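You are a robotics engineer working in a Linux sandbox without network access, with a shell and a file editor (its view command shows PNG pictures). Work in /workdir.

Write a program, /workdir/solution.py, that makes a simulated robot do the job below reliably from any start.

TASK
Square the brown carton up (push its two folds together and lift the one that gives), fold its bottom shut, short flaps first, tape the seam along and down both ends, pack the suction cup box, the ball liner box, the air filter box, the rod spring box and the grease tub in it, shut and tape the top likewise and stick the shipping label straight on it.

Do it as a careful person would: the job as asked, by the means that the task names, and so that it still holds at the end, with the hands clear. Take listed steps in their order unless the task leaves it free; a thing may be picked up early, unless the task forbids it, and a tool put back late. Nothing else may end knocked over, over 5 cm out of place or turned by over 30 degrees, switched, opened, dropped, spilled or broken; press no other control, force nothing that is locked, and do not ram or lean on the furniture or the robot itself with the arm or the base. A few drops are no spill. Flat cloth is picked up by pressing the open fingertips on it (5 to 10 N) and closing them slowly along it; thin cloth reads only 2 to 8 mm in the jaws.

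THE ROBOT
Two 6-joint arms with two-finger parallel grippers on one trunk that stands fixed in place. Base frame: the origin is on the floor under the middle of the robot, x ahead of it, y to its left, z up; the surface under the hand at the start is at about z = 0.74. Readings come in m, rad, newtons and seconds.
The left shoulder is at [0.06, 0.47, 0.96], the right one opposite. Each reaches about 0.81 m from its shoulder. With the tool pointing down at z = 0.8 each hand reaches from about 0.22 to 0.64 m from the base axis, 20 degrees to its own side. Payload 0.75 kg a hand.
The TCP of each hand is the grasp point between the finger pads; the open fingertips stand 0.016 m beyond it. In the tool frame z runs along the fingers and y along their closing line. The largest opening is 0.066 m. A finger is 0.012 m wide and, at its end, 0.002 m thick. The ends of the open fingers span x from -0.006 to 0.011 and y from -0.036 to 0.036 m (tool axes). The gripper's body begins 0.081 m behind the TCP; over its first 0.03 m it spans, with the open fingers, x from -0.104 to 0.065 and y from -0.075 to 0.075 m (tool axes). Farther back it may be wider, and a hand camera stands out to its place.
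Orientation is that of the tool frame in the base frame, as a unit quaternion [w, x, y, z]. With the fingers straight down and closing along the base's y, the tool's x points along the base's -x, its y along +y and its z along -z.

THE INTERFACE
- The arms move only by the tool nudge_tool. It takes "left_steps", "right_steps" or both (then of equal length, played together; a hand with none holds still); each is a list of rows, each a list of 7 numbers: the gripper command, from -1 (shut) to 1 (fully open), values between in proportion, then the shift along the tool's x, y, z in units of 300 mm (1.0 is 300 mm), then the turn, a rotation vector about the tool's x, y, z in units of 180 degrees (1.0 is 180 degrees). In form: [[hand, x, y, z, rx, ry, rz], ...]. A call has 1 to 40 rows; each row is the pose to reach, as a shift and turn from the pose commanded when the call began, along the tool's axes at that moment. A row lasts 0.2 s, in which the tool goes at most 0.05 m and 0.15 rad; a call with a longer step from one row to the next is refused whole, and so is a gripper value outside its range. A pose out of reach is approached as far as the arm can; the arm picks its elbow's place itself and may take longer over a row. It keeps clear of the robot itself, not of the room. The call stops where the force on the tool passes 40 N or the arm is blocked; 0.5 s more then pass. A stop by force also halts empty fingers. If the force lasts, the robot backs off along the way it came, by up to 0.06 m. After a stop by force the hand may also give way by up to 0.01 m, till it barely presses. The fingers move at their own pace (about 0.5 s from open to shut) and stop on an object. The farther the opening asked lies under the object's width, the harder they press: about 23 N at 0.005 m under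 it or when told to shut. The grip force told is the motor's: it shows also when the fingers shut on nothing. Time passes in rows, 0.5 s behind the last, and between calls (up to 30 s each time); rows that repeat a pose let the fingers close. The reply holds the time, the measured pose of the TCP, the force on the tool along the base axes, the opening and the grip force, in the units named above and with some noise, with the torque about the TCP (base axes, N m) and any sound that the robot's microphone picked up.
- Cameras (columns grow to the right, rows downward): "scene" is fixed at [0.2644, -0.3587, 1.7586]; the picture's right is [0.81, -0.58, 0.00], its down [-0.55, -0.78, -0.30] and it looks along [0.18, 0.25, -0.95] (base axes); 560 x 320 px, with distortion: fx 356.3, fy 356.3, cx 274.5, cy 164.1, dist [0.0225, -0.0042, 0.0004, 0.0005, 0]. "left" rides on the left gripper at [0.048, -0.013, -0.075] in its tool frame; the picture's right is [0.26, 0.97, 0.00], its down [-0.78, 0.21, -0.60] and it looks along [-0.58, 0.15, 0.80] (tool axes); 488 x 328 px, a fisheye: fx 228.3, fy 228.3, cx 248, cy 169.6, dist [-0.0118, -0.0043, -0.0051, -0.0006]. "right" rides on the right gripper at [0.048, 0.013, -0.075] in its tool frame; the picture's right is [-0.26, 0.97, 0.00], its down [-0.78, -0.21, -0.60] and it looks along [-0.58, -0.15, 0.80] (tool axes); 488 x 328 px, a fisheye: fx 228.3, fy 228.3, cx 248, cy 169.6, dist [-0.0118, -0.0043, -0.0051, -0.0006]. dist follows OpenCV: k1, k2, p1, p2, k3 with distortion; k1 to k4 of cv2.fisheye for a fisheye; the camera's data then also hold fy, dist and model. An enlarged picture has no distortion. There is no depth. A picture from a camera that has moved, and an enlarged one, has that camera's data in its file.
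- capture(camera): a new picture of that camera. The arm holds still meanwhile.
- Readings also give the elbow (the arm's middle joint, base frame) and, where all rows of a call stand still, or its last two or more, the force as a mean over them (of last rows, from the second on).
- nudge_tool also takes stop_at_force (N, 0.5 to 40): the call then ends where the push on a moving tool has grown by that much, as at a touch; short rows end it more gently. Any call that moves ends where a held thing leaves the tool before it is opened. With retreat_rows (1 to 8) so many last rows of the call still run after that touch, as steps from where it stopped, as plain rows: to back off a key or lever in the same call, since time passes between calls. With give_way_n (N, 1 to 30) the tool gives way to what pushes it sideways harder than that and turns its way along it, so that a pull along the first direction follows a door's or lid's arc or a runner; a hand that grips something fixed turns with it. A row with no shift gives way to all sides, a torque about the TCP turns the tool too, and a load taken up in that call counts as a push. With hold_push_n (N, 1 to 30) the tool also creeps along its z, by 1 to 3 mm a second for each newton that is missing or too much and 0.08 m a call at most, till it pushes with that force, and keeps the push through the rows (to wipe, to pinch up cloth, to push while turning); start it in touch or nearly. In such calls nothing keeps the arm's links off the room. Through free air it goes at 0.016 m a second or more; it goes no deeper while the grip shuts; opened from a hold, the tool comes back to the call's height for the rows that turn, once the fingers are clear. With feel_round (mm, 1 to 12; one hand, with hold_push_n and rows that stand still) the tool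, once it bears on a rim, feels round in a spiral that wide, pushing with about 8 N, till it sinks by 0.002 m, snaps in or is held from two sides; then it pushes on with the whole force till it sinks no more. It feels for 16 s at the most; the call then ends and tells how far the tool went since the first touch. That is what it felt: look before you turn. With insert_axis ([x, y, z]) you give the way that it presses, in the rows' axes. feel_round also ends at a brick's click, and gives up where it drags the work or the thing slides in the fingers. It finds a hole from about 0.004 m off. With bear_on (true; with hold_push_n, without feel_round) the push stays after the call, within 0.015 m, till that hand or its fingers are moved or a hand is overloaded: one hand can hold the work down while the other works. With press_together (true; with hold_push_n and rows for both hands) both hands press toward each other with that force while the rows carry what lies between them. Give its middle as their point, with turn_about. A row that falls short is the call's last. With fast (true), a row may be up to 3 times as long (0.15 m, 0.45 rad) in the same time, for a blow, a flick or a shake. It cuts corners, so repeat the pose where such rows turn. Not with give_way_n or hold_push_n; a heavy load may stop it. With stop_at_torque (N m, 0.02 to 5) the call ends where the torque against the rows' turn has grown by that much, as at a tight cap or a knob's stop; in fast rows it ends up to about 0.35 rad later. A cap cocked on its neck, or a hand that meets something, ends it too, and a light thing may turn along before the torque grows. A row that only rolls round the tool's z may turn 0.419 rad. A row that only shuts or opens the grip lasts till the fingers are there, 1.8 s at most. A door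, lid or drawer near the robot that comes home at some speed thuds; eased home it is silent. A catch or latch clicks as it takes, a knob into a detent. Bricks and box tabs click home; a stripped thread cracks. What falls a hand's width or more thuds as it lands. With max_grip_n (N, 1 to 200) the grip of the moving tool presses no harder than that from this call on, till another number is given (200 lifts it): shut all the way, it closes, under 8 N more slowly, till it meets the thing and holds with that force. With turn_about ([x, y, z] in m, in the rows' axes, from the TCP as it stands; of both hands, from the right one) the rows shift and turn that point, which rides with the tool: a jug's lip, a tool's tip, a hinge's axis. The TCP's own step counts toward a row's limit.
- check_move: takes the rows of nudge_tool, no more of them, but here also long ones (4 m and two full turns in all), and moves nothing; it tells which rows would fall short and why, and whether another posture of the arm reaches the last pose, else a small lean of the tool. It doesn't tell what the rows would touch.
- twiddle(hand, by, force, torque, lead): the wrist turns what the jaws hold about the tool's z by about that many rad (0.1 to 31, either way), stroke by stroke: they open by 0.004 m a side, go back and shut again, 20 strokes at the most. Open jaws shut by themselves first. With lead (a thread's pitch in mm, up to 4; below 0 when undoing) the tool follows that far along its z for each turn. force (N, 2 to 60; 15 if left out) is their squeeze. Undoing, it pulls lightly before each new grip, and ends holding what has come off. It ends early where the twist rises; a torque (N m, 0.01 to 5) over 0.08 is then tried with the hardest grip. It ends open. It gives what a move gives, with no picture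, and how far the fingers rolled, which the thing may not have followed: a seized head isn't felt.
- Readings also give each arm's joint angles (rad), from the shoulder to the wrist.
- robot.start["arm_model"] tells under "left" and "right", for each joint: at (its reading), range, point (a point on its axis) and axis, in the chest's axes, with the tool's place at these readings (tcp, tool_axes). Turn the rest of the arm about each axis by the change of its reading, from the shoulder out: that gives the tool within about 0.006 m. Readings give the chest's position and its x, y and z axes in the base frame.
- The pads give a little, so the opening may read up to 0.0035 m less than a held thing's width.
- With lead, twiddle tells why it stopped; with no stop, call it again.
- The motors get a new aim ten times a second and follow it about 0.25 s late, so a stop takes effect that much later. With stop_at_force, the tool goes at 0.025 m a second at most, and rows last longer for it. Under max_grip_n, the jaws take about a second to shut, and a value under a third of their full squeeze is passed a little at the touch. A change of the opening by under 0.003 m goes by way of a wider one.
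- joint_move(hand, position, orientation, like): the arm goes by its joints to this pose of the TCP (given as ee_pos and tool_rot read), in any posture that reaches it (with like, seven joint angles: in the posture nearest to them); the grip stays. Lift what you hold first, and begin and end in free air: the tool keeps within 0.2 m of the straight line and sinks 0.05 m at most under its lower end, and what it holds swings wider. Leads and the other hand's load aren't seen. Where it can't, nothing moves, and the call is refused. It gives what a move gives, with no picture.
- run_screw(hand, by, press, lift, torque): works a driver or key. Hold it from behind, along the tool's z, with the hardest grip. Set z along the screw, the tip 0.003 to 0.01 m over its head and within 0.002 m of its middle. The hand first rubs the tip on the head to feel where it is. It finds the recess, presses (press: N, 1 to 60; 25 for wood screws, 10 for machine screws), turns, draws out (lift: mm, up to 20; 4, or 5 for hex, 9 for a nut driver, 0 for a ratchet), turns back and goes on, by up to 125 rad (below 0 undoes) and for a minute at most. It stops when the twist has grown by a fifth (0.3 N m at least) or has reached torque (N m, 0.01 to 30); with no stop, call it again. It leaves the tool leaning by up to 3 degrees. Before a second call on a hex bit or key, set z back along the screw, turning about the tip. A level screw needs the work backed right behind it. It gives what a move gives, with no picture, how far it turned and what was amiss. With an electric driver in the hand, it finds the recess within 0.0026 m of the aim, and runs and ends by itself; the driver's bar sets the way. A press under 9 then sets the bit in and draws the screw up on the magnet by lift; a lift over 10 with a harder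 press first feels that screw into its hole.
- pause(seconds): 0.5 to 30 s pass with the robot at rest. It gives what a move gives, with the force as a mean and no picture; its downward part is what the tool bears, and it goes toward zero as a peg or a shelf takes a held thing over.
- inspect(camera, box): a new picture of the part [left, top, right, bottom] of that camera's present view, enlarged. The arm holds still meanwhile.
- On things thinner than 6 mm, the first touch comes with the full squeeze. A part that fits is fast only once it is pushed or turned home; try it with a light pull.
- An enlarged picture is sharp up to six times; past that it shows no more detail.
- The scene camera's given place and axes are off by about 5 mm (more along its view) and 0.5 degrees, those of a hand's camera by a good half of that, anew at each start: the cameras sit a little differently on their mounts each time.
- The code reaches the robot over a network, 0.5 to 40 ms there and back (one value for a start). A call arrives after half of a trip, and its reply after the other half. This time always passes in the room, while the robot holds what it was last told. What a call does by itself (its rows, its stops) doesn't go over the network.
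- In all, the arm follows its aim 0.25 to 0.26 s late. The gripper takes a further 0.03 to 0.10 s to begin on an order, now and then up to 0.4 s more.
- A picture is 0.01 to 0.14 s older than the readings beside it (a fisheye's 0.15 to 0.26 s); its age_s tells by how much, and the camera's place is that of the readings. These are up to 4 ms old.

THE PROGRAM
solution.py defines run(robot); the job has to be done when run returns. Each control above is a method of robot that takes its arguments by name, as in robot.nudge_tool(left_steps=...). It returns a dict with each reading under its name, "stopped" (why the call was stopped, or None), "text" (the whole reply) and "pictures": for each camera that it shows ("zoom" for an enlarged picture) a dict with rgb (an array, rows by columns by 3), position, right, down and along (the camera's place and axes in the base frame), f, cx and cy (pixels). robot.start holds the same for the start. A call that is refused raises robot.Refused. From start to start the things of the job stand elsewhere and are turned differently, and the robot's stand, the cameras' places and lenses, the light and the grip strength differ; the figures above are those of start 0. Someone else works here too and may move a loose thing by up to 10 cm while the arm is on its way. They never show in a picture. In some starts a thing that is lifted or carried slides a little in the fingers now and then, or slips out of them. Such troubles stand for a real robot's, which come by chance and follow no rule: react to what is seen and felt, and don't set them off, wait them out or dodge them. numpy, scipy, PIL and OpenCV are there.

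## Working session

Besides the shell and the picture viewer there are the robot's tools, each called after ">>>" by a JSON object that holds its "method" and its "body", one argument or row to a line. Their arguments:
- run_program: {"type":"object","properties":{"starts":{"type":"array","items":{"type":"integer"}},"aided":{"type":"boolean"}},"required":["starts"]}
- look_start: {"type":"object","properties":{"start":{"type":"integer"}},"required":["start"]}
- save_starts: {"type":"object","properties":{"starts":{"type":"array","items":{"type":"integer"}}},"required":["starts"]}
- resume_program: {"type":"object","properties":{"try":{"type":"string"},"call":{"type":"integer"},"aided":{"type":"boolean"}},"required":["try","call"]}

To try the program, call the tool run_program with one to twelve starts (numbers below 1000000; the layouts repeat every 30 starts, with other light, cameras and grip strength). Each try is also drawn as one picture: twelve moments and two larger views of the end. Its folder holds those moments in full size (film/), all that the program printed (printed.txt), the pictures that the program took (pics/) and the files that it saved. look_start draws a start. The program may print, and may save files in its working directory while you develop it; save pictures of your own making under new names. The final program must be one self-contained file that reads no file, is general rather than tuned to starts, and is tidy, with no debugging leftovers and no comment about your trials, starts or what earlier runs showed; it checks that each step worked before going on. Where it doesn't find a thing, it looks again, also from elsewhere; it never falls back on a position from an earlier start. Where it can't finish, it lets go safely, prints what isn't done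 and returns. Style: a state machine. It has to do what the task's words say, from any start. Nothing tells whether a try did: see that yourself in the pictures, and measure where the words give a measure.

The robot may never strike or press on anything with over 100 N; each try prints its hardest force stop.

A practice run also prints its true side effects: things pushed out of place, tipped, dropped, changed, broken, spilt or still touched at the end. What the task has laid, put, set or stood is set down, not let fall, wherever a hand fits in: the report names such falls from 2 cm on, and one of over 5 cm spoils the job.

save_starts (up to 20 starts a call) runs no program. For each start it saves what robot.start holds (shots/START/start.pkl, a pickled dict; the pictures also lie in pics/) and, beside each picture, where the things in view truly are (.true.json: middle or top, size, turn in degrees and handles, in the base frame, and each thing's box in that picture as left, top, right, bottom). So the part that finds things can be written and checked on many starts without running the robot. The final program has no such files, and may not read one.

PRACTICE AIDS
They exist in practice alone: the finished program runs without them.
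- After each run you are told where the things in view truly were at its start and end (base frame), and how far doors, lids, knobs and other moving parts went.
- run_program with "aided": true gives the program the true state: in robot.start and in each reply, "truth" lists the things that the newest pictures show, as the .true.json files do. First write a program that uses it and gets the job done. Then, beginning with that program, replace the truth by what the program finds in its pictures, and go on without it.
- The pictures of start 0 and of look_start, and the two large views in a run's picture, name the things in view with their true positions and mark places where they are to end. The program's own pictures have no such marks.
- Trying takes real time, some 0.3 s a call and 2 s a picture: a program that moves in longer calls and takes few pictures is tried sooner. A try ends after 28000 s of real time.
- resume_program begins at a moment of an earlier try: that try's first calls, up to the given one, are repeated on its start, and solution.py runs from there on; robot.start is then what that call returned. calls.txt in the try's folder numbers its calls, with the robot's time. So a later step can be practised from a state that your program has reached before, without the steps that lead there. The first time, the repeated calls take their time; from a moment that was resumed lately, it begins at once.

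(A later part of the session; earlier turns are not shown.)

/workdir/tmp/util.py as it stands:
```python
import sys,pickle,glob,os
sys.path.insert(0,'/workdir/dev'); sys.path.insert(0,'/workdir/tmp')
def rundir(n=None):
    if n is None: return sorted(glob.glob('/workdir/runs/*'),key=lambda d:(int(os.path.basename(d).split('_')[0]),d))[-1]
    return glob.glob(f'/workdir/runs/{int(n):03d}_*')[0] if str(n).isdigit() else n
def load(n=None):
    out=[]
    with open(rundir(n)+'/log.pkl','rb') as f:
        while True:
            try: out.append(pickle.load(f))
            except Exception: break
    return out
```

```bash
cd /workdir; cat f/b_arms.py; cat tmp/h10.py
```

```text
# ---------------------------------------------------------------- the arms

HANDS = ('left', 'right')
OTHER = {'left': 'right', 'right': 'left'}
OPEN = 0.066
WAIST_TORQUE = 9.6
TIP = V(0.0025, 0, 0.016)                               # the fingertips in the tool frame
SAG = V(0.013, 0.003, 0.003, 0.015, 0.015, 0.03)            # rad that a joint yields to 1 N m
STICK = V(0.003, 0.010, 0.006, 0.0015, 0.0015, 0.004)   # rad that a joint loses to friction
PALM = [block(*spans, scale=0.001) for spans in (
    ((-19, 19), (-75, 75), (-81, -100)), ((19, 62), (-26, 26), (-70, -92)), ((-115, -60), (-25, 25), (-92, -140)),
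    ((-60, -19), (-15, 15), (-85, -115)), ((-30, 30), (-32, 32), (-100, -230)))]
PALM_POINTS = np.vstack([skin(box, step) for box, step in zip(PALM, (0.015, 0.015, 0.018, 0.02, 0.035))])
FINGER_POINTS = np.vstack([[V(x, y, 16 - 61 * s) / 1000 for s in np.linspace(0, 1, 8)
                            for x in np.linspace(-1.5 - 19 * s, 6 + 22 * s, 3) for y in (6 * s, 2 + 22 * s)],
                           skin(block((-20, 29), (6, 24), (-45, -81), 0.001), 0.02)])
LINK_POINTS = 0.036 * np.vstack([np.eye(3), -np.eye(3), CORNERS / math.sqrt(3)])
PLATFORM = block((-0.4, 0.19), (-0.6, 0.6), (0, 0.83))


def tip_at(point, R, opening=None, tip=TIP):
    """The key that puts the fingertips on a point."""
    return (point - R @ tip, R) if opening is None else (point - R @ tip, R, opening)


def hand_points(p, R, opening):
    finger = FINGER_POINTS + LEFT * opening / 2
    return p + np.vstack([PALM_POINTS, finger, finger * V(1, -1, 1)]) @ R.T


class Kinematics:
    """A waist, a shoulder, an elbow and a spherical wrist."""
    JOINTS = [0, 1, 3, 4, 5, 6]

    def __init__(self, model, chest):
        at, points, self.limits = (np.array(model[key])[self.JOINTS] for key in ('at', 'point', 'range'))
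        mirror = model['axis'][0][2]
        self.sign = V(mirror, 1, 1, mirror, 1, mirror)
        self.shoulder = points[1] + chest
        self.upper = (rmat(UP * mirror * at[0]) @ rmat(LEFT * at[1])).T @ (points[2] - points[1]) * V(1, 0, 1)
        self.fore, self.hand = norm(points[4] - points[2]), norm(model['tcp'] - points[4])

    def chain(self, q):
        """The tool's pose, a point on each joint's axis, and the axes."""
        q = q * self.sign
        waist = rmat(UP * q[0])
        elbow = self.shoulder + waist @ rmat(LEFT * q[1]) @ self.upper
        fore = waist @ rmat(LEFT * (q[1] + q[2]))
        wrist = elbow + self.fore * fore[:, 2]
        bent = fore @ rmat(UP * q[3]) @ rmat(LEFT * q[4])
        R = bent @ rmat(UP * q[5])
        points = np.array([self.shoulder, self.shoulder, elbow, (elbow + 2 * wrist) / 3, wrist, wrist + 0.105 * R[:, 2]])
        axes = np.array([UP, waist[:, 1], waist[:, 1], fore[:, 2], bent[:, 1], R[:, 2]]) * self.sign[:, None]
        return wrist + self.hand * R[:, 2], R, points, axes

    def pose(self, q):
        return self.chain(q)[:2]

    def postures(self, p, R):
        """The postures with the elbow up that reach a pose: one for each way that the wrist can bend."""
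        w = p - self.hand * R[:, 2] - self.shoulder
        upper, offset = norm(self.upper), math.atan2(self.upper[0], self.upper[2])
        c = (w @ w - upper ** 2 - self.fore ** 2) / (2 * upper * self.fore)
        if abs(c) > 0.975:
            return []
        waist, elbow = math.atan2(w[1], w[0]), math.acos(c) + offset
        lift = math.acos(w[2] / norm(w)) - math.atan2(self.fore * math.sqrt(1 - c * c), upper + self.fore * c) - offset
        M = (rmat(UP * waist) @ rmat(LEFT * (lift + elbow))).T @ R
        bend = math.acos(min(1, max(-1, M[2, 2])))
        found = [self.sign * V(waist, lift, elbow, math.atan2(s * M[1, 2], s * M[0, 2]), s * bend,
                               math.atan2(s * M[2, 1], -s * M[2, 0])) for s in (1, -1)]
        return [q for q in found if self.slack(q) > 0]

    def slack(self, q):
        """How far the posture is from the nearest joint limit."""
        return min((q - self.limits[:, 0]).min(), (self.limits[:, 1] - q).min()) - 0.06

    def ease(self, q):
        """How far the posture is from a limit, a straight elbow or a straight wrist, up to plenty."""
        return min(self.slack(q), q[2] - 0.42, abs(q[4]) - 0.15, 0.5)

    def nearest(self, p, R, q):
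        return min(self.postures(p, R), key=lambda other: np.abs(other - q).sum(), default=None)

    def torques(self, q, push):
        """What the arm's weight and the answer to a push of the tool ask of each joint."""
        p, R, points, axes = self.chain(q)
        masses = ((0.8, 0.3 * points[1] + 0.7 * points[2]), (0.33, 0.45 * points[2] + 0.55 * points[3]),
                  (0.4, (points[3] + points[4]) / 2), (0.1, (points[4] + points[5]) / 2),
                  (0.55, p - R @ V(0.008, 0, 0.115)))
        torque = (np.cross(push, p - points) * axes).sum(1)
        for n, (mass, centre) in enumerate(masses, 2):
            lever = centre - points[:n]
            torque[:n] += 9.81 * mass * (lever[:, 0] * axes[:n, 1] - lever[:, 1] * axes[:n, 0])
        return torque


class Arm:
    """One arm: its readings, the errors of its joints, and what it was last told."""

    def __init__(self, name, start):
        self.name = name
        self.kin = Kinematics(start['arm_model'][name], V(*start['chest position']))
        self.offsets = np.zeros(6)      # true joint angles less the readings
        self.load = []                  # boxes that it carries, in the tool frame
        self.read(start)
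        self.give_up_aim(sagging=True)
        self.opening = self.width

    def read(self, reply):
        name = self.name
        self.read_pose = V(*reply[name + '_ee_pos']), Rotation.from_quat(np.roll(reply[name + '_tool_rot'], -1)).as_matrix()
        self.angles = V(*reply[name + '_joint angles'])[Kinematics.JOINTS]
        self.width, self.force = reply[name + '_grip_width'], V(*reply[name + '_force'])

    def give_up_aim(self, sagging=False):
        """Take the present posture as the aim, as the robot does when a move ends early."""
        self.stick, self.trim, self.push = np.zeros(6), np.zeros(6), np.zeros(3)
        self.aim = self.angles + self.offsets
        self.told = self.command(self.aim) if sagging else self.read_pose

    def command(self, q):
        """The pose to ask for, so that the soft joints come to rest in the true posture q."""
        q = q - self.offsets
        return self.kin.pose(q - SAG * self.kin.torques(q, self.push) + self.stick + self.trim)

    def rows(self, plan):
        """The rows of one call for a plan, as far as they turn the tool by less than half a turn."""
        p0, R0 = self.told
        rows = ([min(1.0, 2 * opening / OPEN - 1), *((p - p0) @ R0 / 0.3).tolist(), *(rvec(R0.T @ R) / math.pi).tolist()]
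                for (p, R), opening, _ in plan)
        return list(itertools.takewhile(lambda row: math.hypot(*row[4:]) < 0.9, rows))

    @property
    def pose(self):
        (p, R), (p0, R0), (p1, R1) = self.read_pose, self.kin.pose(self.angles), self.kin.pose(self.angles + self.offsets)
        return p + p1 - p0, R1 @ R0.T @ R

    @property
    def goal(self):
        return self.kin.pose(self.aim)

    @property
    def tip(self):
        p, R = self.pose
        return p + R @ TIP

    @property
    def lag(self):
        """How far the tool is held off its goal."""
        return self.pose[0] - self.goal[0]

    def points(self, q, opening=None):
        """Points on the hand, the back of the elbow, the forearm and the load in a posture."""
        p, R, joints, axes = self.kin.chain(q)
        parts = [hand_points(p, R, self.opening if opening is None else opening),
                 joints[2] + 0.06 * cross(unit(joints[2] - joints[1]), axes[1]) + LINK_POINTS]
        parts += [joints[2] + (joints[4] - joints[2]) * share + LINK_POINTS for share in np.linspace(0, 1, 6)]
        return np.vstack(parts + [p + skin(box, 0.03) @ R.T for box in self.load])

    def strength(self, point, direction):
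        """How hard the waist can push there in a level direction."""
        return WAIST_TORQUE / max(0.3, abs(cross(point - self.kin.shoulder, direction)[2]))

    def boxes(self, q=None, bare=False):
        p, R, joints, axes = self.kin.chain(self.aim if q is None else q)
        fingers = [block(x, (s * self.width / 2, s * (self.width / 2 + thick)), z) for s in (1, -1)
                   for x, thick, z in (((-0.01, 0.018), 0.012, (-0.015, 0.016)), ((-0.02, 0.029), 0.024, (-0.081, -0.015)))]
        links = [Box((a + b) / 2, frame(b - a, axes[1]), V(width, 0.035, norm(b - a) / 2 + 0.03))
                 for a, b, width in ((joints[1], joints[2], 0.055), (joints[2], joints[4], 0.04))]
        return placed(PALM + fingers + ([] if bare else self.load), p, R) + links

    def follow(self, keys, q, step=0.25):
        """The postures along keys from the posture q on, or None where the arm cannot follow them."""
        way = []
        for p, R, *_ in keys:
            p0, R0 = self.kin.pose(q)
            turn = rvec(R @ R0.T)
            count = math.ceil(max(norm(p - p0) / 0.2, norm(turn), 1e-6) / step)
            for share in np.arange(1, count + 1) / count:
                last, q = q, self.kin.nearest(p0 + share * (p - p0), rmat(share * turn) @ R0, q)
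                if q is None or np.abs(q - last).max() > 1.0:
                    return None
            way.append(q)
        return way


class Arms:
    """Both arms, moved in true coordinates."""

    def __init__(self, robot):
        self.robot = robot
        self.left, self.right = Arm('left', robot.start), Arm('right', robot.start)
        self.shoulders, self.heard = (self.left.kin.shoulder, self.right.kin.shoulder), []

    def __getitem__(self, hand):
        return getattr(self, hand)

    def call(self, hands, control, **arguments):
        """Run a control of the robot; a move that ends early is a Trouble."""
        try:
            reply = getattr(self.robot, control)(**arguments)
        except self.robot.Refused as refusal:
            raise Trouble(f'{control} was refused: {refusal}') from refusal
        self.left.read(reply)
        self.right.read(reply)
        lines = reply['text'].split('\n')
        self.heard += [sound for line in lines if line.startswith('heard: ') for sound in line[7:].split(', ')]
        short = [line for line in lines if 'out of reach' in line]
        if reply['stopped'] or short:
            for hand in hands:
                self[hand].give_up_aim(sagging=not reply['stopped'])
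            raise Trouble(reply['stopped'] or short[0])

    def move(self, speed=0.12, turn=0.6, hold=0, **ways):
        """Move one hand or both through keys along straight lines; they pass their n-th keys together."""
        ways = {hand: [way] if isinstance(way, tuple) else list(way) for hand, way in ways.items()}
        count = max(map(len, ways.values()))
        for hand, way in ways.items():
            keys = [(*self[hand].goal, self[hand].opening, self[hand].push)]
            for key in way + way[-1:] * (count - len(way)):
                keys.append((*key, *(keys[-1][2], np.zeros(3))[len(key) - 2:]))
            ways[hand] = keys
        spans = np.max([[max(norm(b[0] - a[0]) / speed, norm(rvec(b[1] @ a[1].T)) / turn, norm(b[3] - a[3]) / 12, 1e-3)
                         for a, b in zip(way, way[1:])] for way in ways.values()], axis=0)
        times = np.r_[0, np.cumsum(spans)]
        ticks = math.ceil(times[-1] / 0.2)
        phases = np.interp(np.r_[np.arange(1, ticks + 1) / ticks, np.ones(hold)] * times[-1], times, np.arange(count + 1))
        plans = {hand: self.plan(self[hand], way, phases) for hand, way in ways.items()}
        while any(plans.values()):
            rows = {hand: self[hand].rows(plan[:40]) for hand, plan in plans.items()}
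            count = min(map(len, rows.values()))
            for hand, plan in plans.items():
                self[hand].opening = plan[count - 1][1]
            self.call(plans, 'nudge_tool', **{hand + '_steps': part[:count] for hand, part in rows.items()})
            for hand, plan in plans.items():
                self[hand].told, _, self[hand].aim = plan[count - 1]
                del plan[:count]

    @staticmethod
    def plan(arm, keys, phases):
        """For each row: the pose to ask for, the opening and the true posture."""
        q, rows = arm.aim, []
        for phase in phases:
            n = min(len(keys) - 2, max(0, math.ceil(phase - 1e-9) - 1))
            (p0, R0, _, push0), (p1, R1, opening, push1), share = keys[n], keys[n + 1], phase - n
            last, q = q, arm.kin.nearest(p0 + share * (p1 - p0), rmat(share * rvec(R1 @ R0.T)) @ R0, q)
            if q is None or np.abs(q - last).max() > 0.9:
                raise Trouble(f'the {arm.name} hand cannot reach {p1.round(3)}')
            arm.stick, arm.push = np.clip(arm.stick + 2 * (q - last), -STICK, STICK), push0 + share * (push1 - push0)
            rows.append((arm.command(q), float(opening), q))
        return rows

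    def grip(self, hand, opening, rows=4):
        self.move(**{hand: (*self[hand].goal, opening)}, hold=rows - 1)

    def limit_grip(self, hand, force):
        arm = self[hand]
        self.call([hand], 'nudge_tool', max_grip_n=force, **{hand + '_steps': arm.rows([(arm.told, arm.opening, arm.aim)] * 3)})

    def settle(self, *hands):
        """Take out what the hands lag in free air."""
        for arm in map(self.__getitem__, hands):
            arm.trim = arm.trim + arm.aim - arm.angles - arm.offsets
        self.move(**{hand: self[hand].goal for hand in hands}, hold=1)

    def swing(self, hand, posture, step=1.5):
        """Go to a posture along the straight line between the joint angles, by other steps where the robot declines one."""
        arm = self[hand]
        start = arm.aim
        count = math.ceil(np.abs(posture - start).max() / step + 1e-9)
        for n in range(1, count + 1):
            q = start + (posture - start) * n / count
            if n < count and abs(q[4]) < 0.25:
                q[4] = math.copysign(0.25, posture[4])
            arm.stick, arm.trim, arm.push = STICK * np.sign(q - arm.aim), np.zeros(6), np.zeros(3)
            p, R = arm.command(q)
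            try:
                self.call([hand], 'joint_move', hand=hand, position=p.tolist(), like=np.insert(q - arm.offsets, 2, 0).tolist(),
                          orientation=np.roll(Rotation.from_matrix(R).as_quat(), 1).tolist())
            except Trouble as trouble:
                if not trouble.__cause__ or (n == count and step < 0.5):
                    raise
                if n == count:
                    self.swing(hand, posture, step / 2)
            else:
                arm.told, arm.aim = (p, R), q

    def glide(self, hand, posture):
        """The same at a gentle pace, with the wrist bent as it is."""
        arm = self[hand]
        count = math.ceil(np.abs(posture - arm.aim).max() / 0.12 + 1e-9)
        self.move(**{hand: [arm.kin.pose(q) for q in np.linspace(arm.aim, posture, count + 1)[1:]]}, speed=0.15, turn=0.5)

    def route(self, hand, posture, obstacles):
        """Postures that lead to this one clear of the obstacles and of the other arm."""
        arm = self[hand]
        solids = Solids(obstacles + self[OTHER[hand]].boxes())
        ends = [(q, solids.gap(arm.points(q))) for q in (arm.aim, posture)]

        def clear(q):
            wanted = min([0.03] + [min(gap - 0.003, 0.015) + 0.04 * np.abs(q - end).max() for end, gap in ends])
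            return arm.kin.slack(q) > 0 and q[1] > min(-0.85, posture[1], arm.aim[1]) - 0.01 and solids.gap(arm.points(q)) > wanted

        def open_line(a, b):
            return all(map(clear, np.linspace(a, b, int(np.abs(a - b).max() / 0.05) + 2)[1:]))

        lifts = [V(0, -lift, 0, 0, 0, 0) for lift in (0, 0.15, 0.3, 0.5, 0.75, 1.0)]
        starts = [arm.aim + lift for lift in lifts if open_line(arm.aim, arm.aim + lift)]
        goals = [posture + lift for lift in lifts if open_line(posture, posture + lift)]
        ways = sorted(([a, b] for a in starts for b in goals), key=lambda way: -way[0][1] - way[1][1])
        chance = np.random.default_rng(0)
        ways += [[a, (a + b) / 2 + chance.normal(0, V(0.4, 0.4, 0.4, 0.6, 0.5, 0.6)), b] for a, b in ways[:8] * 25]
        for way in ways:
            if all(map(clear, way)) and all(map(open_line, way, way[1:])):
                way = [arm.aim] + way + [posture]
                return [b for a, b in zip(way, way[1:]) if np.abs(a - b).max() > 1e-6]
        raise Trouble(f'there is no free way for the {hand} hand')
from off import *
for run in ['071_start%d'%n for n in (3,12,2,4,14,6,19,23)]:
    txt=open(f'/workdir/runs/{run}/out.txt').read().split('\n')
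    marks=[(int(l.split()[1]),l.split()[2]) for l in txt if l.startswith('== ')]
    hi=[n for n,s in marks if s=='spread'][0]; print(run)
    for k in range(hi-8,hi-2):
        J,L=restore(run,k); T=truth(L,k); ins=T.get('brown carton inside'); w=T.get('brown carton')
        l,r=J.arms.left,J.arms.right; ax=unit(l.tip-r.tip); s=''
        if ins:
            d=V(*ins['top'])-r.tip; d-=ax*(d@ax); side=cross(UP,ax); s=f"inside off axis {norm(d)*1000:.0f} at {math.degrees(math.atan2(d@side,d[2])):.0f} yaw {ins['yaw']%180:.0f}"
        y=r.pose[1][:,1]; side=cross(UP,ax)
        print('  ',k,f'span {norm(l.tip-r.tip)*1000:.0f} axis {bearing(ax):.0f}/{math.degrees(math.asin(ax[2])):.0f} hand turn {math.degrees(math.atan2(y@side,y[2])):.0f} y.ax {math.degrees(math.asin(y@ax)):.1f} FL {l.force@ax:.0f} FR {r.force@ax:.0f} w {r.width*1000:.0f}',s)
```

```bash
cd /workdir; cat tmp/off.py | head -80; cat tmp/sub.py; cat dev/b.sh dev/x2.py; cat tmp/g5.py | head -30; grep -h "^== .* turn_over" -A3 runs/071_start*/out.txt | cut -c1-220 | head -60
```

```text
"""offline: J,L=restore('067_start9', call) gives a Dev job with the readings of that call"""
import sys,os,glob,pickle,zlib
os.environ['OMP_NUM_THREADS']=os.environ['OPENBLAS_NUM_THREADS']='1'
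src=''.join(open(f).read() for f in sorted(glob.glob('/workdir/f/[a-z]_*.py')))
exec(compile(src,'all','exec'),globals())
from util import load
_logs={}
class Stub:
    start=None; truth={}; n=0; now={}
def restore(run,call):
    d=glob.glob(f'/workdir/runs/{run}')[0]
    if d not in _logs: _logs[d]=load(d)
    L=_logs[d]; n=max(k for k in (int(os.path.basename(f)[3:-4]) for f in glob.glob(d+'/ck_*.bin')) if k<=call)
    ck=pickle.loads(zlib.decompress(open(f'{d}/ck_{n}.bin','rb').read()))
    J=Dev(Stub(),ck); J.state=ck['state']; base=ck['n']-(n if os.path.exists(d+'/ck_0.bin') else 0)
    first=min(int(os.path.basename(f)[3:-4]) for f in glob.glob(d+'/ck_*.bin')); L=[None]*first+L
    for k in range(call,max(first-1,call-30),-1):
        if 'left_ee_pos' in L[k][2]:
            for h in HANDS: J.arms[h].read(L[k][2]); J.arms[h].aim=J.arms[h].angles+J.arms[h].offsets
            break
    return J,L
def zoom(J,L,call,masked=True): return J.shown(L[call][2]['pictures']['zoom'],masked)
def truth(L,call): return {t['name']:t for t in L[call][2].get('truth') or []}
def draw(P,*pointsets,scale=1.5):
    im=cv2.resize(P.data['rgb'][...,::-1].copy(),None,fx=scale,fy=scale)
    for pts,c in zip(pointsets,[(255,0,255),(255,255,0),(0,255,0),(0,255,255)]*3):
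        uv=pts if pts.shape[1]==2 else P.project(pts)
        for u in uv*scale: cv2.circle(im,tuple(int(round(a)) for a in u),1,c,-1)
    return im
def sub(f,a,b):
    f='/workdir/f/'+[x for x in __import__('os').listdir('/workdir/f') if x.startswith(f)][0]
    s=open(f).read(); assert s.count(a)==1,(f,s.count(a),a); open(f,'w').write(s.replace(a,b))
#!/bin/bash
# build the development solution.py from f/ plus the given files
cd /workdir; cat f/[a-y]_*.py f/z_dev.py "$@" > solution.py; python3 -m py_compile solution.py && echo built
Dev.TRIES = 3
LIMIT = 2150
from off import *
J,L=restore('070_start9',555)
for crease in (Carton.ON_FLAPS,Carton.ON_BOTTOM):
  for yaw in (132,138,144,150,156):
    print('crease',crease,'yaw',yaw,' (T tape, S steady, D straddle, F fold, O turn over/label) x=0.38..0.47 ->')
    for y in (-0.10,-0.13,-0.16,-0.19):
        row=[]
        for x in (0.38,0.41,0.44,0.47):
            c=Carton(x,y,yaw,0,70,70,0,0,crease)
            s=''
            for seat in (Seat(46,-.197,-.009),Seat(55,-.196,-.008)):
                s+='T' if J.posture('right',keys_of(sum(taping(c,seat),[]),'right'),1)[0] is not None else '.'
            s+='S' if J.posture('left',keys_of(steadying(c),'left'),1)[0] is not None else '.'
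            s+='D' if J.posture('left',keys_of(straddling(c),'left'),1)[0] is not None else '.'
            f=folding_left(c)+folding_right(c)
            s+='F' if J.posture('left',keys_of(f,'left'),-1)[0] is not None and J.posture('right',keys_of(f,'right'),1)[0] is not None else '.'
            if crease==Carton.ON_FLAPS: s+='O' if all(J.posture(h,keys_of(turning_over(c,J.packing_place()),h))[0] is not None for h in HANDS) else '.'
            else: s+='O' if any(J.posture('left',keys_of(sum(labelling(c,sw),[]),'left'),-1)[0] is not None for sw in (0,20,-20)) else '.'
            row.append(s)
        print(f'  y {y:.2f}',' '.join(row))
== 301 turn_over t=480 cpu=28
  302 SEE carton (401 -152) yaw 148 skew -2 flaps [90. 90. 90. 90.] ERR (3 -1) 0.9 true bb90 lb90 fb90 rb90 bw92 lw88 rw88 q 0.53 cpu 0.9
  304 s L (286 -64 1099) lag(1 -0 -1) F(1 -7 0) w0 
  305 s L (289 -81 934) lag(1 -0 4) F(0 -1 2) w0 
--
== 374 turn_over t=611 cpu=43
  376 s L (331 358 1035) lag(0 -1 1) F(4 -2 1) w0 
  377 SEE carton (322 -83) yaw 134 skew -2 flaps [90. 90. 90. 90.] ERR (-0 -0) 1.8 true rw88 lw88 rt-0 lb90 q 0.44 cpu 3.8
  379 s L (229 11 933) lag(0 -3 3) F(1 -0 2) w0 
--
== 265 turn_over t=474 cpu=25
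  266 s L (331 358 1036) lag(1 -2 2) F(4 -2 1) w0 >> TEAL(385 412 750)-91/0
  267 SEE carton (374 -134) yaw 133 skew -6 flaps [90. 90. 90. 90.] ERR (60 -61) 0.1 true rw88 rt0 rb90 lw88 q 0.23 cpu 1.1
  269 s L (281 -34 929) lag(-1 2 -1) F(-1 6 1) w0 
--
== 280 turn_over t=497 cpu=27
  281 SEE carton (343 -101) yaw 133 skew -7 flaps [90. 90. 90. 90.] ERR (28 -26) -0.8 true rb90 rw88 fb90 lw88 q 0.25 cpu 1.1
  283 s L (251 -1 929) lag(0 2 -1) F(-0 5 1) w24 
  284 s R (434 -199 931) lag(-1 -0 1) F(-5 -4 0) w66 
--
== 292 turn_over t=517 cpu=29
  293 SEE carton (323 -76) yaw 134 skew -4 flaps [90. 90. 90. 90.] ERR (4 -2) -0.1 true rb90 rw88 fb90 lw88 q 0.42 cpu 1.0
  295 s L (230 22 930) lag(0 1 0) F(0 -1 2) w12 
  296 s R (416 -173 931) lag(-0 -0 1) F(-6 -3 -0) w66 
--
== 259 turn_over t=435 cpu=28
  260 s L (331 359 1036) lag(1 -1 2) F(4 -1 2) w0 >> TEAL(487 405 771)-89/0 ft1
  261 SEE carton (429 -154) yaw 146 skew -1 flaps [90. 90. 90. 90.] ERR (8 1) 0.3 true rw88 rt-0 rb90 ft1 fb90 q 0.40 cpu 0.7
  263 s L (313 -80 930) lag(-4 -0 0) F(-2 7 1) w0 
--
== 281 turn_over t=502 cpu=28
  282 SEE carton (352 -105) yaw 139 skew -6 flaps [90. 90. 90. 90.] ERR (10 -4) -0.1 true bb90 rb90 fb90 bw92 rw88 lb90 lw88 q 0.29 cpu 1.1
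  284 s L (251 -3 1077) lag(1 -0 -0) F(2 -6 0) w0 
  285 s L (253 -15 930) lag(2 2 -0) F(0 4 2) w0 
--
== 304 turn_over t=486 cpu=31
  305 s L (331 358 1036) lag(0 -2 2) F(3 -2 2) w0 
  306 SEE carton (393 -154) yaw 145 skew -2 flaps [90. 90. 90. 90.] ERR (1 -2) -0.5 true rw88 rt-0 rb90 ft2 fb90 q 0.44 cpu 0.8
  308 s L (280 -76 931) lag(-3 0 1) F(-2 5 1) w0 
--
== 311 turn_over t=492 cpu=33
  312 s L (331 359 1036) lag(1 -1 2) F(3 -2 0) w0 >> TEAL(387 355 771)-89/0 ft1
  313 SEE carton (399 -147) yaw 148 skew -4 flaps [90. 90. 90. 90.] ERR (1 -2) 0.6 true ft1 rw88 fb90 rb90 rt0 q 0.44 cpu 0.7
  315 s L (283 -75 931) lag(-3 0 1) F(-1 6 2) w0 
--
== 277 turn_over t=488 cpu=26
  278 s L (331 358 1036) lag(0 -1 2) F(4 -1 2) w0 
  279 SEE carton (394 -145) yaw 139 skew 5 flaps [90. 90. 90. 90.] ERR (40 -29) 0.1 true rw88 rt0 rb90 ft2 q 0.26 cpu 1.0
  281 s L (290 -57 930) lag(-2 1 -0) F(-1 6 0) w0 
--
== 292 turn_over t=512 cpu=28
  293 SEE carton (362 -117) yaw 139 skew 4 flaps [90. 90. 90. 90.] ERR (7 -1) -0.4 true rb90 fb90 rw88 bb90 q 0.37 cpu 0.8
  295 s L (260 -25 1006) lag(-1 1 -1) F(-0 5 1) w12 
  296 s L (261 -28 932) lag(-0 0 2) F(-0 2 2) w12 
```

```bash
cd /workdir; cat f/d_vision.py
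```

```text
# ---------------------------------------------------------------- pictures

# hue, its tolerance and the least strength, in the plane of log(red / green) and log(green / blue)
TINTS = {'teal': (174, 14, 0.28), 'green': (142, 16, 0.25), 'blue': (235, 20, 0.3), 'red': (6, 20, 0.45),
         'yellow': (82, 11, 0.62), 'tape': (58, 24, 0.66), 'brown': (55, 24, 0.15)}
SHADE = {'teal': 14, 'green': 16}
DEPTHS = V(0.0005, 0.001, 0.002, 0.004)[:, None, None]
BINS = 12


def ramp(value):
    return np.clip(value + 0.5, 0, 1).astype(np.float32)


def sample(image, uv):
    points = uv.reshape(-1, 2).astype(np.float32)
    padded = np.resize(points, (len(points) // 1000 + 1, 1000, 2)) if len(points) > 1000 else points[None]
    return cv2.remap(image, padded, None, cv2.INTER_LINEAR).ravel()[:len(points)].reshape(uv.shape[:-1])


class Picture:
    """A picture, the true place of its camera, and which pixels the arms leave free."""

    def __init__(self, data, turn, shift, blockers=()):
        self.data, self.size = data, V(*data['rgb'].shape[1::-1])
        self.focal, self.middle = V(data['f'], data.get('fy', data['f'])), V(data['cx'], data['cy'])
        self.fisheye, self.dist = data.get('model') == 'fisheye', data.get('dist', np.zeros(5))
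        self.place(turn, shift)
        self.rgb = cv2.GaussianBlur(data['rgb'].astype(np.float32), (0, 0), 0.7)
        log = np.log(self.rgb + 8)
        self.colour = np.dstack([log.mean(2), log[..., 0] - log[..., 1], log[..., 1] - log[..., 2]])
        self.free, self.cache = np.ones(log.shape[:2], np.float32), {}
        if blockers:
            grid = np.dstack(np.meshgrid(*[np.linspace(0, n, int(n / 5)) for n in self.size]))
            hidden = Solids(blockers).hide(self.eye + 1.5 * self.rays(grid).reshape(-1, 3), self.eye, 0.003)
            self.free = cv2.resize(1 - hidden.reshape(grid.shape[:2]).astype(np.float32), log.shape[1::-1])
        if self.fisheye:
            fingers = self.tint('dark') * ramp((0.25 - np.hypot(self.colour[..., 1], self.colour[..., 2])) / 0.1)
            self.free *= 1 - cv2.dilate(cv2.erode(fingers, np.ones((5, 5))), np.ones((11, 11)))
        self.free[:3] = self.free[-3:] = self.free[:, :3] = self.free[:, -3:] = 0

    def place(self, turn, shift):
        self.eye = self.data['position'] + shift
        self.axes = turn @ np.column_stack([self.data[name] for name in ('right', 'down', 'along')])

    def stretch(self, r):
        k = self.dist
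        return 1 + r * r * (k[0] + r * r * (k[1] + r * r * (k[2] + r * r * k[3] if self.fisheye else k[4])))

    def project(self, points):
        local = (points - self.eye) @ self.axes
        side = np.linalg.norm(local[..., :2], axis=-1, keepdims=True) + 1e-12
        r = np.arctan2(side, local[..., 2:]) if self.fisheye else side / np.maximum(local[..., 2:], 1e-3)
        return self.middle + self.focal * local[..., :2] / side * r * self.stretch(np.minimum(r, 1.5))

    def rays(self, uv):
        plane = (uv - self.middle) / self.focal
        r = seen = np.linalg.norm(plane, axis=-1, keepdims=True) + 1e-12
        for _ in range(6):
            r = seen / self.stretch(np.minimum(r, 1.5))
        angle = r if self.fisheye else np.arctan(r)
        return np.concatenate([plane / seen * np.sin(angle), np.cos(angle)], -1) @ self.axes.T

    def on_plane(self, uv, z):
        ray = self.rays(uv)
        return self.eye + ray * (z - self.eye[2]) / ray[..., 2:]

    def tint(self, name, slack=0):
        """How far each pixel has a colour, from 0 to 1; with slack, also as it looks in the shade."""
        if (name, slack) not in self.cache:
            light, a, b = self.colour.transpose(2, 0, 1)
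            strength = np.hypot(a, b)
            if name == 'dark':
                level = ramp((48 - self.rgb.max(2) + 0.65 * self.rgb.min(2)) / 36)
            elif name == 'white':
                level = ramp((light - 4.85) / 0.5) * ramp((0.2 - strength) / 0.1)
            else:
                hue, tolerance, least = TINTS[name]
                off = abs(wrap(np.degrees(np.arctan2(b, a)) - hue + slack / 2))
                level = ramp((tolerance + slack - off) / 8) * ramp((strength - least) / 0.2)
            if name not in ('dark', 'brown'):
                filled = np.zeros_like(level)
                for contour in cv2.findContours((level > 0.4).astype(np.uint8), cv2.RETR_EXTERNAL, cv2.CHAIN_APPROX_SIMPLE)[0]:
                    hull = cv2.convexHull(contour)
                    if cv2.contourArea(contour) > 0.55 * cv2.contourArea(hull) > 0:
                        cv2.fillConvexPoly(filled, hull, 1.0)
                level = np.maximum(level, cv2.erode(filled, np.ones((3, 3))))
            self.cache[name, slack] = level
        return self.cache[name, slack]

    def blobs(self, tint, z):
        """The patches of a colour, laid on a level plane: middle and area."""
        mask = cv2.morphologyEx((self.tint(tint) * self.free > 0.5).astype(np.uint8), cv2.MORPH_CLOSE, np.ones((3, 3)))
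        found = []
        for contour in cv2.findContours(mask, cv2.RETR_EXTERNAL, cv2.CHAIN_APPROX_SIMPLE)[0]:
            if cv2.contourArea(contour) > 20 and self.rays(contour[:, 0])[:, 2].max() < -0.2:
                moments = cv2.moments(cv2.convexHull(self.on_plane(contour[:, 0], z)[:, :2].astype(np.float32) * 1000))
                found.append((V(moments['m10'], moments['m01']) / moments['m00'] / 1000, moments['m00'] / 1e6))
        return found

    def outline(self, vertices, loose=0):
        """Points on a convex body's outline, and outward steps of one metre; not between the last loose vertices."""
        uv = self.project(vertices)
        first = cv2.convexHull(uv.astype(np.float32), returnPoints=False)[:, 0]
        second = np.roll(first, -1)
        side = uv[second] - uv[first]
        ends = np.r_[0, np.cumsum(np.linalg.norm(side, axis=1) * (np.minimum(first, second) < len(uv) - loose))]
        marks = (np.arange(72) + 0.5) / 72 * ends[-1]
        n = np.searchsorted(ends, marks) - 1
        points = uv[first[n]] + side[n] * ((marks - ends[n]) / np.diff(ends)[n])[:, None]
        normals = side[n, ::-1] * V(1, -1) / np.linalg.norm(side[n], axis=1, keepdims=True)
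        return points, normals * self.focal[0] / norm(vertices.mean(0) - self.eye)

    def contrast(self, tint, points, normals):
        """For points of an outline: by how much more the colour shows inside than outside, and whether they are in view."""
        level, free = self.tint(tint, SHADE.get(tint, 0)), sample(self.free, points)
        steps = DEPTHS.reshape(-1, *[1] * points.ndim) * normals
        return (sample(level, points - steps) - sample(level, points + steps)).mean(0) * free, free

    def match(self, tint, vertices):
        """How well a body of one colour fits, and how much of its outline is in view."""
        points, normals = self.outline(vertices)
        contrast, free = self.contrast(tint, points, normals)
        step = normals / norm(normals[0])
        inner, outer = (cv2.remap(self.colour, (points + s * step).astype(np.float32)[None], None, cv2.INTER_LINEAR)[0] for s in (-1, 1))
        sharp = np.linalg.norm(inner - outer, axis=1) * sample(self.tint(tint, SHADE.get(tint, 0)), points - 4 * step) * free
        return (contrast + np.sqrt(sharp)).mean() / 1.6, free.mean()

    def edges(self, blur):
        """For each direction across it, how much of an edge runs through each pixel, from 0 to 1."""
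        if blur not in self.cache:
            smooth = cv2.GaussianBlur(self.colour * np.float32([1, 4, 3]), (0, 0), blur)
            gx, gy = (cv2.Sobel(smooth, cv2.CV_32F, *order) * (blur + 0.7) / 8 for order in ((1, 0), (0, 1)))
            xx, xy, yy = (gx * gx).sum(2), (gx * gy).sum(2), (gy * gy).sum(2)
            free = self.free * (1 - cv2.dilate(cv2.erode(ramp((self.tint('dark') - 0.6) * 5) * ramp(
                (0.2 - np.hypot(self.colour[..., 1], self.colour[..., 2])) / 0.05), np.ones((5, 5))), np.ones((11, 11))))
            layers = []
            for c, s, _ in map(heading, np.arange(BINS) * 180 / BINS):
                across = np.maximum(c * c * xx + 2 * c * s * xy + s * s * yy, 0)
                strength = np.maximum(np.sqrt(across) - 1.5 * np.sqrt(np.maximum(xx + yy - across, 0)), 0)
                layers.append(strength / (strength + 0.04) * free)
            self.cache[blur] = np.vstack(layers).astype(np.float32)
        return self.cache[blur]

    def support(self, points, runs, blur, shifts=None):
        """How much of an edge shows at points of lines that run a given way; with shifts, for each of them."""
        uv = self.project(points)
        run = self.project(points + 0.001 * runs) - uv
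        layer = np.round((np.arctan2(run[:, 1], run[:, 0]) / math.pi + 0.5) * BINS) % BINS
        if shifts is not None:
            uv = uv + sum(shifts[:, n, None, None] * (self.project(points + 0.01 * axis) - uv) / 0.01
                          for n, axis in enumerate((AHEAD, LEFT)))
        return sample(self.edges(blur), np.clip(uv, 0, self.size - 1) + layer[:, None] * V(0, self.size[1]))


def climb(score, start, steps, scales=(4, 2, 1, 0.5, 0.25)):
    """The nearest peak of a score."""
    x = np.array(start, float)
    best = score(x)
    for scale in scales:
        for _ in range(8):
            before = best
            for step in np.vstack([np.diag(steps), -np.diag(steps)]) * scale:
                if step.any() and (value := score(x + step)) > best:
                    x, best = x + step, value
            if best == before:
                break
    return x


def grid(reach, step):
    line = np.arange(-reach, reach + step / 2, step)
    return np.dstack(np.meshgrid(line, line)).reshape(-1, 2)


# ---------------------------------------------------------------- finding things

def fit_room(picture):
    """The table's near edge, its left edge, and boxes for the table, the wall and what else stands there for good."""
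    def plan(image, xs, ys):
        """An image laid on the table, with no value where it is hidden."""
        uv = picture.project(np.stack(np.meshgrid(xs, ys, [TABLE], indexing='ij'), -1)[:, :, 0])
        return np.ma.masked_where(sample(picture.free, uv) < 0.9, sample(image, uv))

    def edge(line, rows):
        """Where wood begins along a line."""
        level = np.ma.median(rows, axis=1)
        steps = [level[n:n + 4].mean() - level[n - 4:n].mean() for n in range(4, len(line) - 4)]
        return line[4 + np.argmax([step or 0 for step in steps])]

    wood = picture.colour[..., 1] + picture.colour[..., 2]
    xs, ys = np.arange(0.17, 0.42, 0.005), np.arange(0.42, -0.05, -0.005)
    left = edge(ys, plan(wood, np.arange(0.4, 0.9, 0.01), ys).T)
    near = edge(xs, plan(wood, xs, left - np.arange(0.02, 0.85, 0.01)))
    xs, ys = np.arange(0.56, 0.95, 0.005), left - np.arange(0.2, 0.84, 0.01)
    bare = plan(wood, xs, ys)
    pale = (bare < np.ma.median(bare[:12]) / 2).filled(False) & (plan(picture.colour[..., 0], xs, ys) > 4.5).filled(False)
    sheet = cv2.morphologyEx(pale.astype(np.uint8), cv2.MORPH_OPEN, np.ones((3, 3)))
    fronts = np.column_stack([xs[sheet.argmax(0)], ys])[sheet.any(0)]
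    room = [PLATFORM, block((near, 1.2), (left - 0.935, left), (0, TABLE)), block((near, 1.2), (left + 0.028, 1), (0, 0.81)),
            block((-0.5, 1.2), (left - 1.2, left - 0.935), (0, 2))]
    lines = [(np.abs(fronts @ heading(yaw)[:2] - away) < 0.008, yaw, away)
             for yaw in range(-20, 21, 2) for away in np.arange(0.5, 0.9, 0.004)]
    on_line, yaw, away = max(lines, key=lambda line: line[0].sum())
    if on_line.sum() >= 12:
        span = fronts[on_line] @ heading(yaw + 90)[:2]
        axes = rotz(yaw) @ rot(LEFT, -BOARD_SLOPE)
        foot = heading(yaw) * away + heading(yaw + 90) * (span.min() + span.max()) / 2 + UP * TABLE
        room.append(Box(foot + axes @ V(0.2, 0, -0.04), axes, V(0.205, np.ptp(span) / 2 + 0.04, 0.045)))
    return near, left, room


def fit_good(picture, good, floor=TABLE):
    """The good's box, or None where it is not plainly seen."""
    def match(x):
        return picture.match(good.tint, good_shape(good, good_box(good, *x, floor)))

    found = []
    for middle, area in picture.blobs(good.tint, floor + good.size[2] / 1500):
        if 0.35 < area / (good.size[0] * good.size[1] / 1e6) < 2.8:
            yaw = max(range(0, 180, 10), key=lambda angle: match((*middle, angle))[0])
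            x = climb(lambda x: match(x)[0], (*middle, yaw), V(0.001, 0.001, 0 if good == TUB else 2))
            score, seen = match(x)
            box = good_box(good, *x, floor)
            lid = picture.project(box.centre + (CORNERS * box.half * V(0.6, 0.6, 0)) @ box.axes.T + UP * box.half[2])
            if seen > 0.55 and score > 0.35 * seen and sample(picture.tint(good.tint), lid).mean() > 0.5:
                found.append((score, tuple(x)))
    return good_box(good, *max(found)[1], floor) if found else None


def fit_label(picture, z=LABEL_Z):
    """The label at a height, as a flat box whose x points away from the robot, or None."""
    def box(x):
        return Box(V(x[0], x[1], z), rotz(x[2]), LABEL_HALF)

    def score(x):
        return picture.match('white', corners(box(x)))[0]

    found = []
    for middle, area in picture.blobs('white', z):
        if 0.5 < area / (4 * LABEL_HALF[0] * LABEL_HALF[1]) < 1.6:
            yaw = max(range(-90, 90, 5), key=lambda angle: score((*middle, angle)))
            found.append(climb(score, (*middle, yaw), V(0.001, 0.001, 1)))
    best = max(found, key=score, default=None)
    return box(best) if found and score(best) > 0.35 else None


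def gun_match(picture, p, R, looks):
    return sum(picture.match(tint, p + shape @ R.T)[0] for tint, shape in looks)


def roll_lines(p, R, eye):
    """Points on the rims and sides of the tape roll that show from the eye, and the way that each line runs."""
    eye, points, runs = (eye - p) @ R - ROLL, [], []
    ring = np.array([heading(angle) for angle in range(0, 360, 4)])
    for side in (1, -1):
        shown = ring[(ring @ eye > ROLL_RADIUS) | (side * eye[2] > 0.024)]
        tangent = heading(bearing(eye) + side * math.degrees(math.acos(ROLL_RADIUS / norm(eye * FLAT))))
        points += [ROLL_RADIUS * shown + UP * side * 0.024, ROLL_RADIUS * tangent + np.linspace(-0.022, 0.022, 12)[:, None] * UP]
        runs += [np.cross(UP, shown), np.tile(UP, (12, 1))]
    return p + (ROLL + np.vstack(points)) @ R.T, np.vstack(runs) @ R.T


def fit_gun(picture):
    """The pose of the tape gun as it lies on the table, or None."""
    def pose(x):
        return V(x[0], x[1], GUN_Z) - rotz(x[2]) @ ROLL, rotz(x[2])

    def score(x):
        return gun_match(picture, *pose(x), GUN_LOOKS)

    found = []
    for middle, area in picture.blobs('red', GUN_Z + 0.026):
        if 0.0025 < area < 0.006:
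            yaw = max(range(-90, 90, 3), key=lambda angle: score((*middle, angle)))
            found.append(climb(score, (*middle, yaw), V(0.001, 0.001, 0.5)))
    best = max(found, key=score, default=None)
    return pose(best) if found and score(best) > 1.3 else None


def gun_shift(picture, p, R):
    """How far the lying gun is off a pose, by its red parts."""
    def score(shift):
        return gun_match(picture, p + V(*shift, 0), R, GUN_LOOKS[::2])

    return V(*climb(score, max(grid(0.048, 0.008), key=score), V(0.001, 0.001)), 0)


def box_lines(boxes, eye, hiders=None):
    """Points on the long edges of thin boxes that show from the eye, and the way that each edge runs."""
    points, runs = [], []
    for box in boxes:
        for axis, other in ((0, 2), (2, 0)):
            line = np.linspace(-1, 1, int(box.half[axis] / 0.004) + 3)[1:-1, None] * box.half[axis] * box.axes[:, axis]
            for s, t in itertools.product((1, -1), repeat=2):
                points.append(box.centre + line + s * box.half[1] * box.axes[:, 1] + t * box.half[other] * box.axes[:, other])
                runs.append(np.broadcast_to(box.axes[:, axis], line.shape))
    points, runs = np.vstack(points), np.vstack(runs)
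    shown = ~Solids(hiders or boxes).hide(points, eye, -0.0004)
    return points[shown], runs[shown]


def flat_lines(tube):
    """The outline of the flat carton and the slots between its flaps."""
    length, half = 2 * FLAT_HALF[0], FLAT_HALF[1]
    lines = [((0, -0.05), (0, 0.05)), ((length, -0.05), (length, 0.05))]
    for s in (1, -1):
        lines += [((x, s * 0.055), (x, s * (half - 0.006))) for x in (0.003, 0.158, 0.164, length - 0.003)]
        lines += [((0.005, s * (half - 0.002)), (0.155, s * (half - 0.002))), ((0.168, s * half), (length - 0.005, s * half))]
    axes = rotz(tube.yaw)[:, :2]
    parts = [np.linspace(a, b, int(math.dist(a, b) / 0.006)) @ axes.T for a, b in lines]
    return (tube.fold + UP * 0.0085 + np.vstack(parts),
            np.vstack([np.broadcast_to(unit(part[-1] - part[0]), part.shape) for part in parts]))


def search(picture, guesses, lines, reach, blur=2.0):
    """Among these shapes, each shifted over the table by up to reach, the one whose edges show best."""
    shifts, found = grid(reach, 0.002 * blur if reach > 0.1 else 0.003), []
    for guess in guesses:
        scores = (picture.support(*lines(guess), blur, shifts) - 0.1).sum(1)
        dx, dy = shifts[scores.argmax()]
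        found.append((scores.max(), guess._replace(x=guess.x + dx, y=guess.y + dy)))
    return [shape for _, shape in sorted(found, reverse=True)]


def refine(picture, shape, lines, steps, scales=(2, 1, 0.4)):
    """The nearest fit of a shape's edges, its score, and the mean support of the edges that are in view."""
    def score(x):
        return (picture.support(*lines(type(shape)(*x)), 0.9) - 0.1).sum()

    shape = type(shape)(*climb(score, shape, steps, scales).tolist())
    points, runs = lines(shape)
    seen = sample(picture.free, picture.project(points)).sum()
    return score(shape), picture.support(points, runs, 0.9).sum() / max(seen, 0.4 * len(points)), shape


def fit_flat(picture, middle, reach, yaws):
    """The flat carton, sought round a place, or None."""
    guesses = [Tube(*(middle - heading(yaw) * FLAT_HALF[0])[:2], yaw, 2) for yaw in yaws]
    found = search(picture, guesses, flat_lines, reach, 3.0 if reach > 0.1 else 2.0)[:3]
    _, quality, tube = max(refine(picture, guess, flat_lines, V(0.001, 0.001, 0.3, 0), (4, 2, 1, 0.4)) for guess in found)
    return tube if quality > 0.42 else None


def fit_tube(picture, guess):
    """The opened carton as it lies, or None."""
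    def lines(tube):
        return box_lines(tube.boxes(), picture.eye)

    found = search(picture, [guess._replace(yaw=guess.yaw + turn) for turn in range(-16, 17, 2)], lines, 0.06)[:4]
    _, quality, tube = max(refine(picture, tube, lines, V(0.001, 0.001, 0.4, 0)) for tube in found)
    return tube if quality > 0.25 else None


def fit_carton(picture, guess, flaps, reach=0.03, turn=12):
    """The standing carton near a guess, or None; flaps gives the range of angles for each flap that is to be measured."""
    def lines(carton):
        return box_lines(carton.boxes(), picture.eye)

    def with_flaps(carton):
        for side, (low, high) in flaps.items():
            def score(option, side=side):
                points, runs = box_lines([option.flap(side)], picture.eye, option.boxes())
                return (picture.support(points, runs, 0.9) - 0.15).sum() if len(points) else 0

            carton = max((carton._replace(**{side: angle}) for angle in np.arange(low, high + 1, 2.0)), key=score)
        return carton

    guesses = [guess._replace(yaw=guess.yaw + angle) for angle in np.arange(-turn, turn + 1, 1.5)]
    steps = V(0.001, 0.001, 0.4, 0.7, *[1.5 * (side in flaps) for side in SIDES], 0)
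    fits = [refine(picture, with_flaps(carton), lines, steps) for carton in search(picture, guesses, lines, reach)[:2]]
    carton = search(picture, [max(fits)[2]], lines, 0.012)[0]
    _, quality, carton = max(fits + [refine(picture, with_flaps(carton), lines, steps)])
    return carton if quality > 0.22 else None


def finger_shape(p, R, width, side):
    """The last 25 mm of a finger; the last four points are where it is cut off."""
    sections = [(x, side * (width / 2 + y), z) for xs, ys, z in (((-0.0013, 0.0057), (0, 0.002), 0.0163),
                                                                ((-0.0098, 0.0147), (0.002, 0.011), -0.009)) for x in xs for y in ys]
    return p + np.array(sections) @ R.T


def find_fingers(picture, p, R, width, reach):
    """Where the two fingertips show in a picture: (place in the tool frame, pixel) for each that is plainly seen."""
    outlines = [picture.outline(finger_shape(p, R, width, side), loose=4) for side in (1, -1)]
    scale = norm(outlines[0][1][0])

    def best(parts, shifts):
        scores = sum(picture.contrast('dark', points + shifts[:, None], normals)[0].mean(1) for points, normals in parts)
        return shifts[scores.argmax()], scores.max()

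    common, _ = best(outlines, grid(reach, 0.001) * scale)
    found = []
    for side, outline in zip((1, -1), outlines):
        shift, _ = best([outline], common + grid(0.005, 0.0005) * scale)
        shift, score = best([outline], shift + grid(0.0005, 0.000125) * scale)
        tip = V(0.002, side * width / 2, 0.012)
        if score > 0.35:
            found.append((tip, picture.project(p + R @ tip) + shift))
    return found


def solve_errors(arms, sights, touches):
    """The scene camera's turn and shift and both arms' joint offsets, from fingertips seen and the table touched."""
    def pose(x, hand, angles):
        return arms[hand].kin.pose(angles + x[6:].reshape(2, 6)[HANDS.index(hand)])

    def misfit(x):
        out = [x / np.r_[[0.007] * 3, 0.005, 0.005, 0.009, np.tile([0.012, 0.012, 0.012, 0.035, 0.035, 0.035], 2)] * 0.7]
        for hand, angles, picture, fingers in sights:
            p, R = pose(x, hand, angles)
            picture.place(rmat(x[:3]), x[3:6])
            out += [(picture.project(p + R @ tip) - uv) * norm(p - picture.eye) / picture.focal[0] / 0.0008 for tip, uv in fingers]
        for hand, angles in touches:
            p, R = pose(x, hand, angles)
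            out.append([(hand_points(p, R, 0)[:, 2].min() + 0.0005 - TABLE) / 0.0006])
        return np.concatenate(out)

    result = least_squares(misfit, np.zeros(18), loss='soft_l1', x_scale=0.01, max_nfev=40)
    return result.x, float(np.median(np.abs(misfit(result.x)[18:]))) * 0.0008
```

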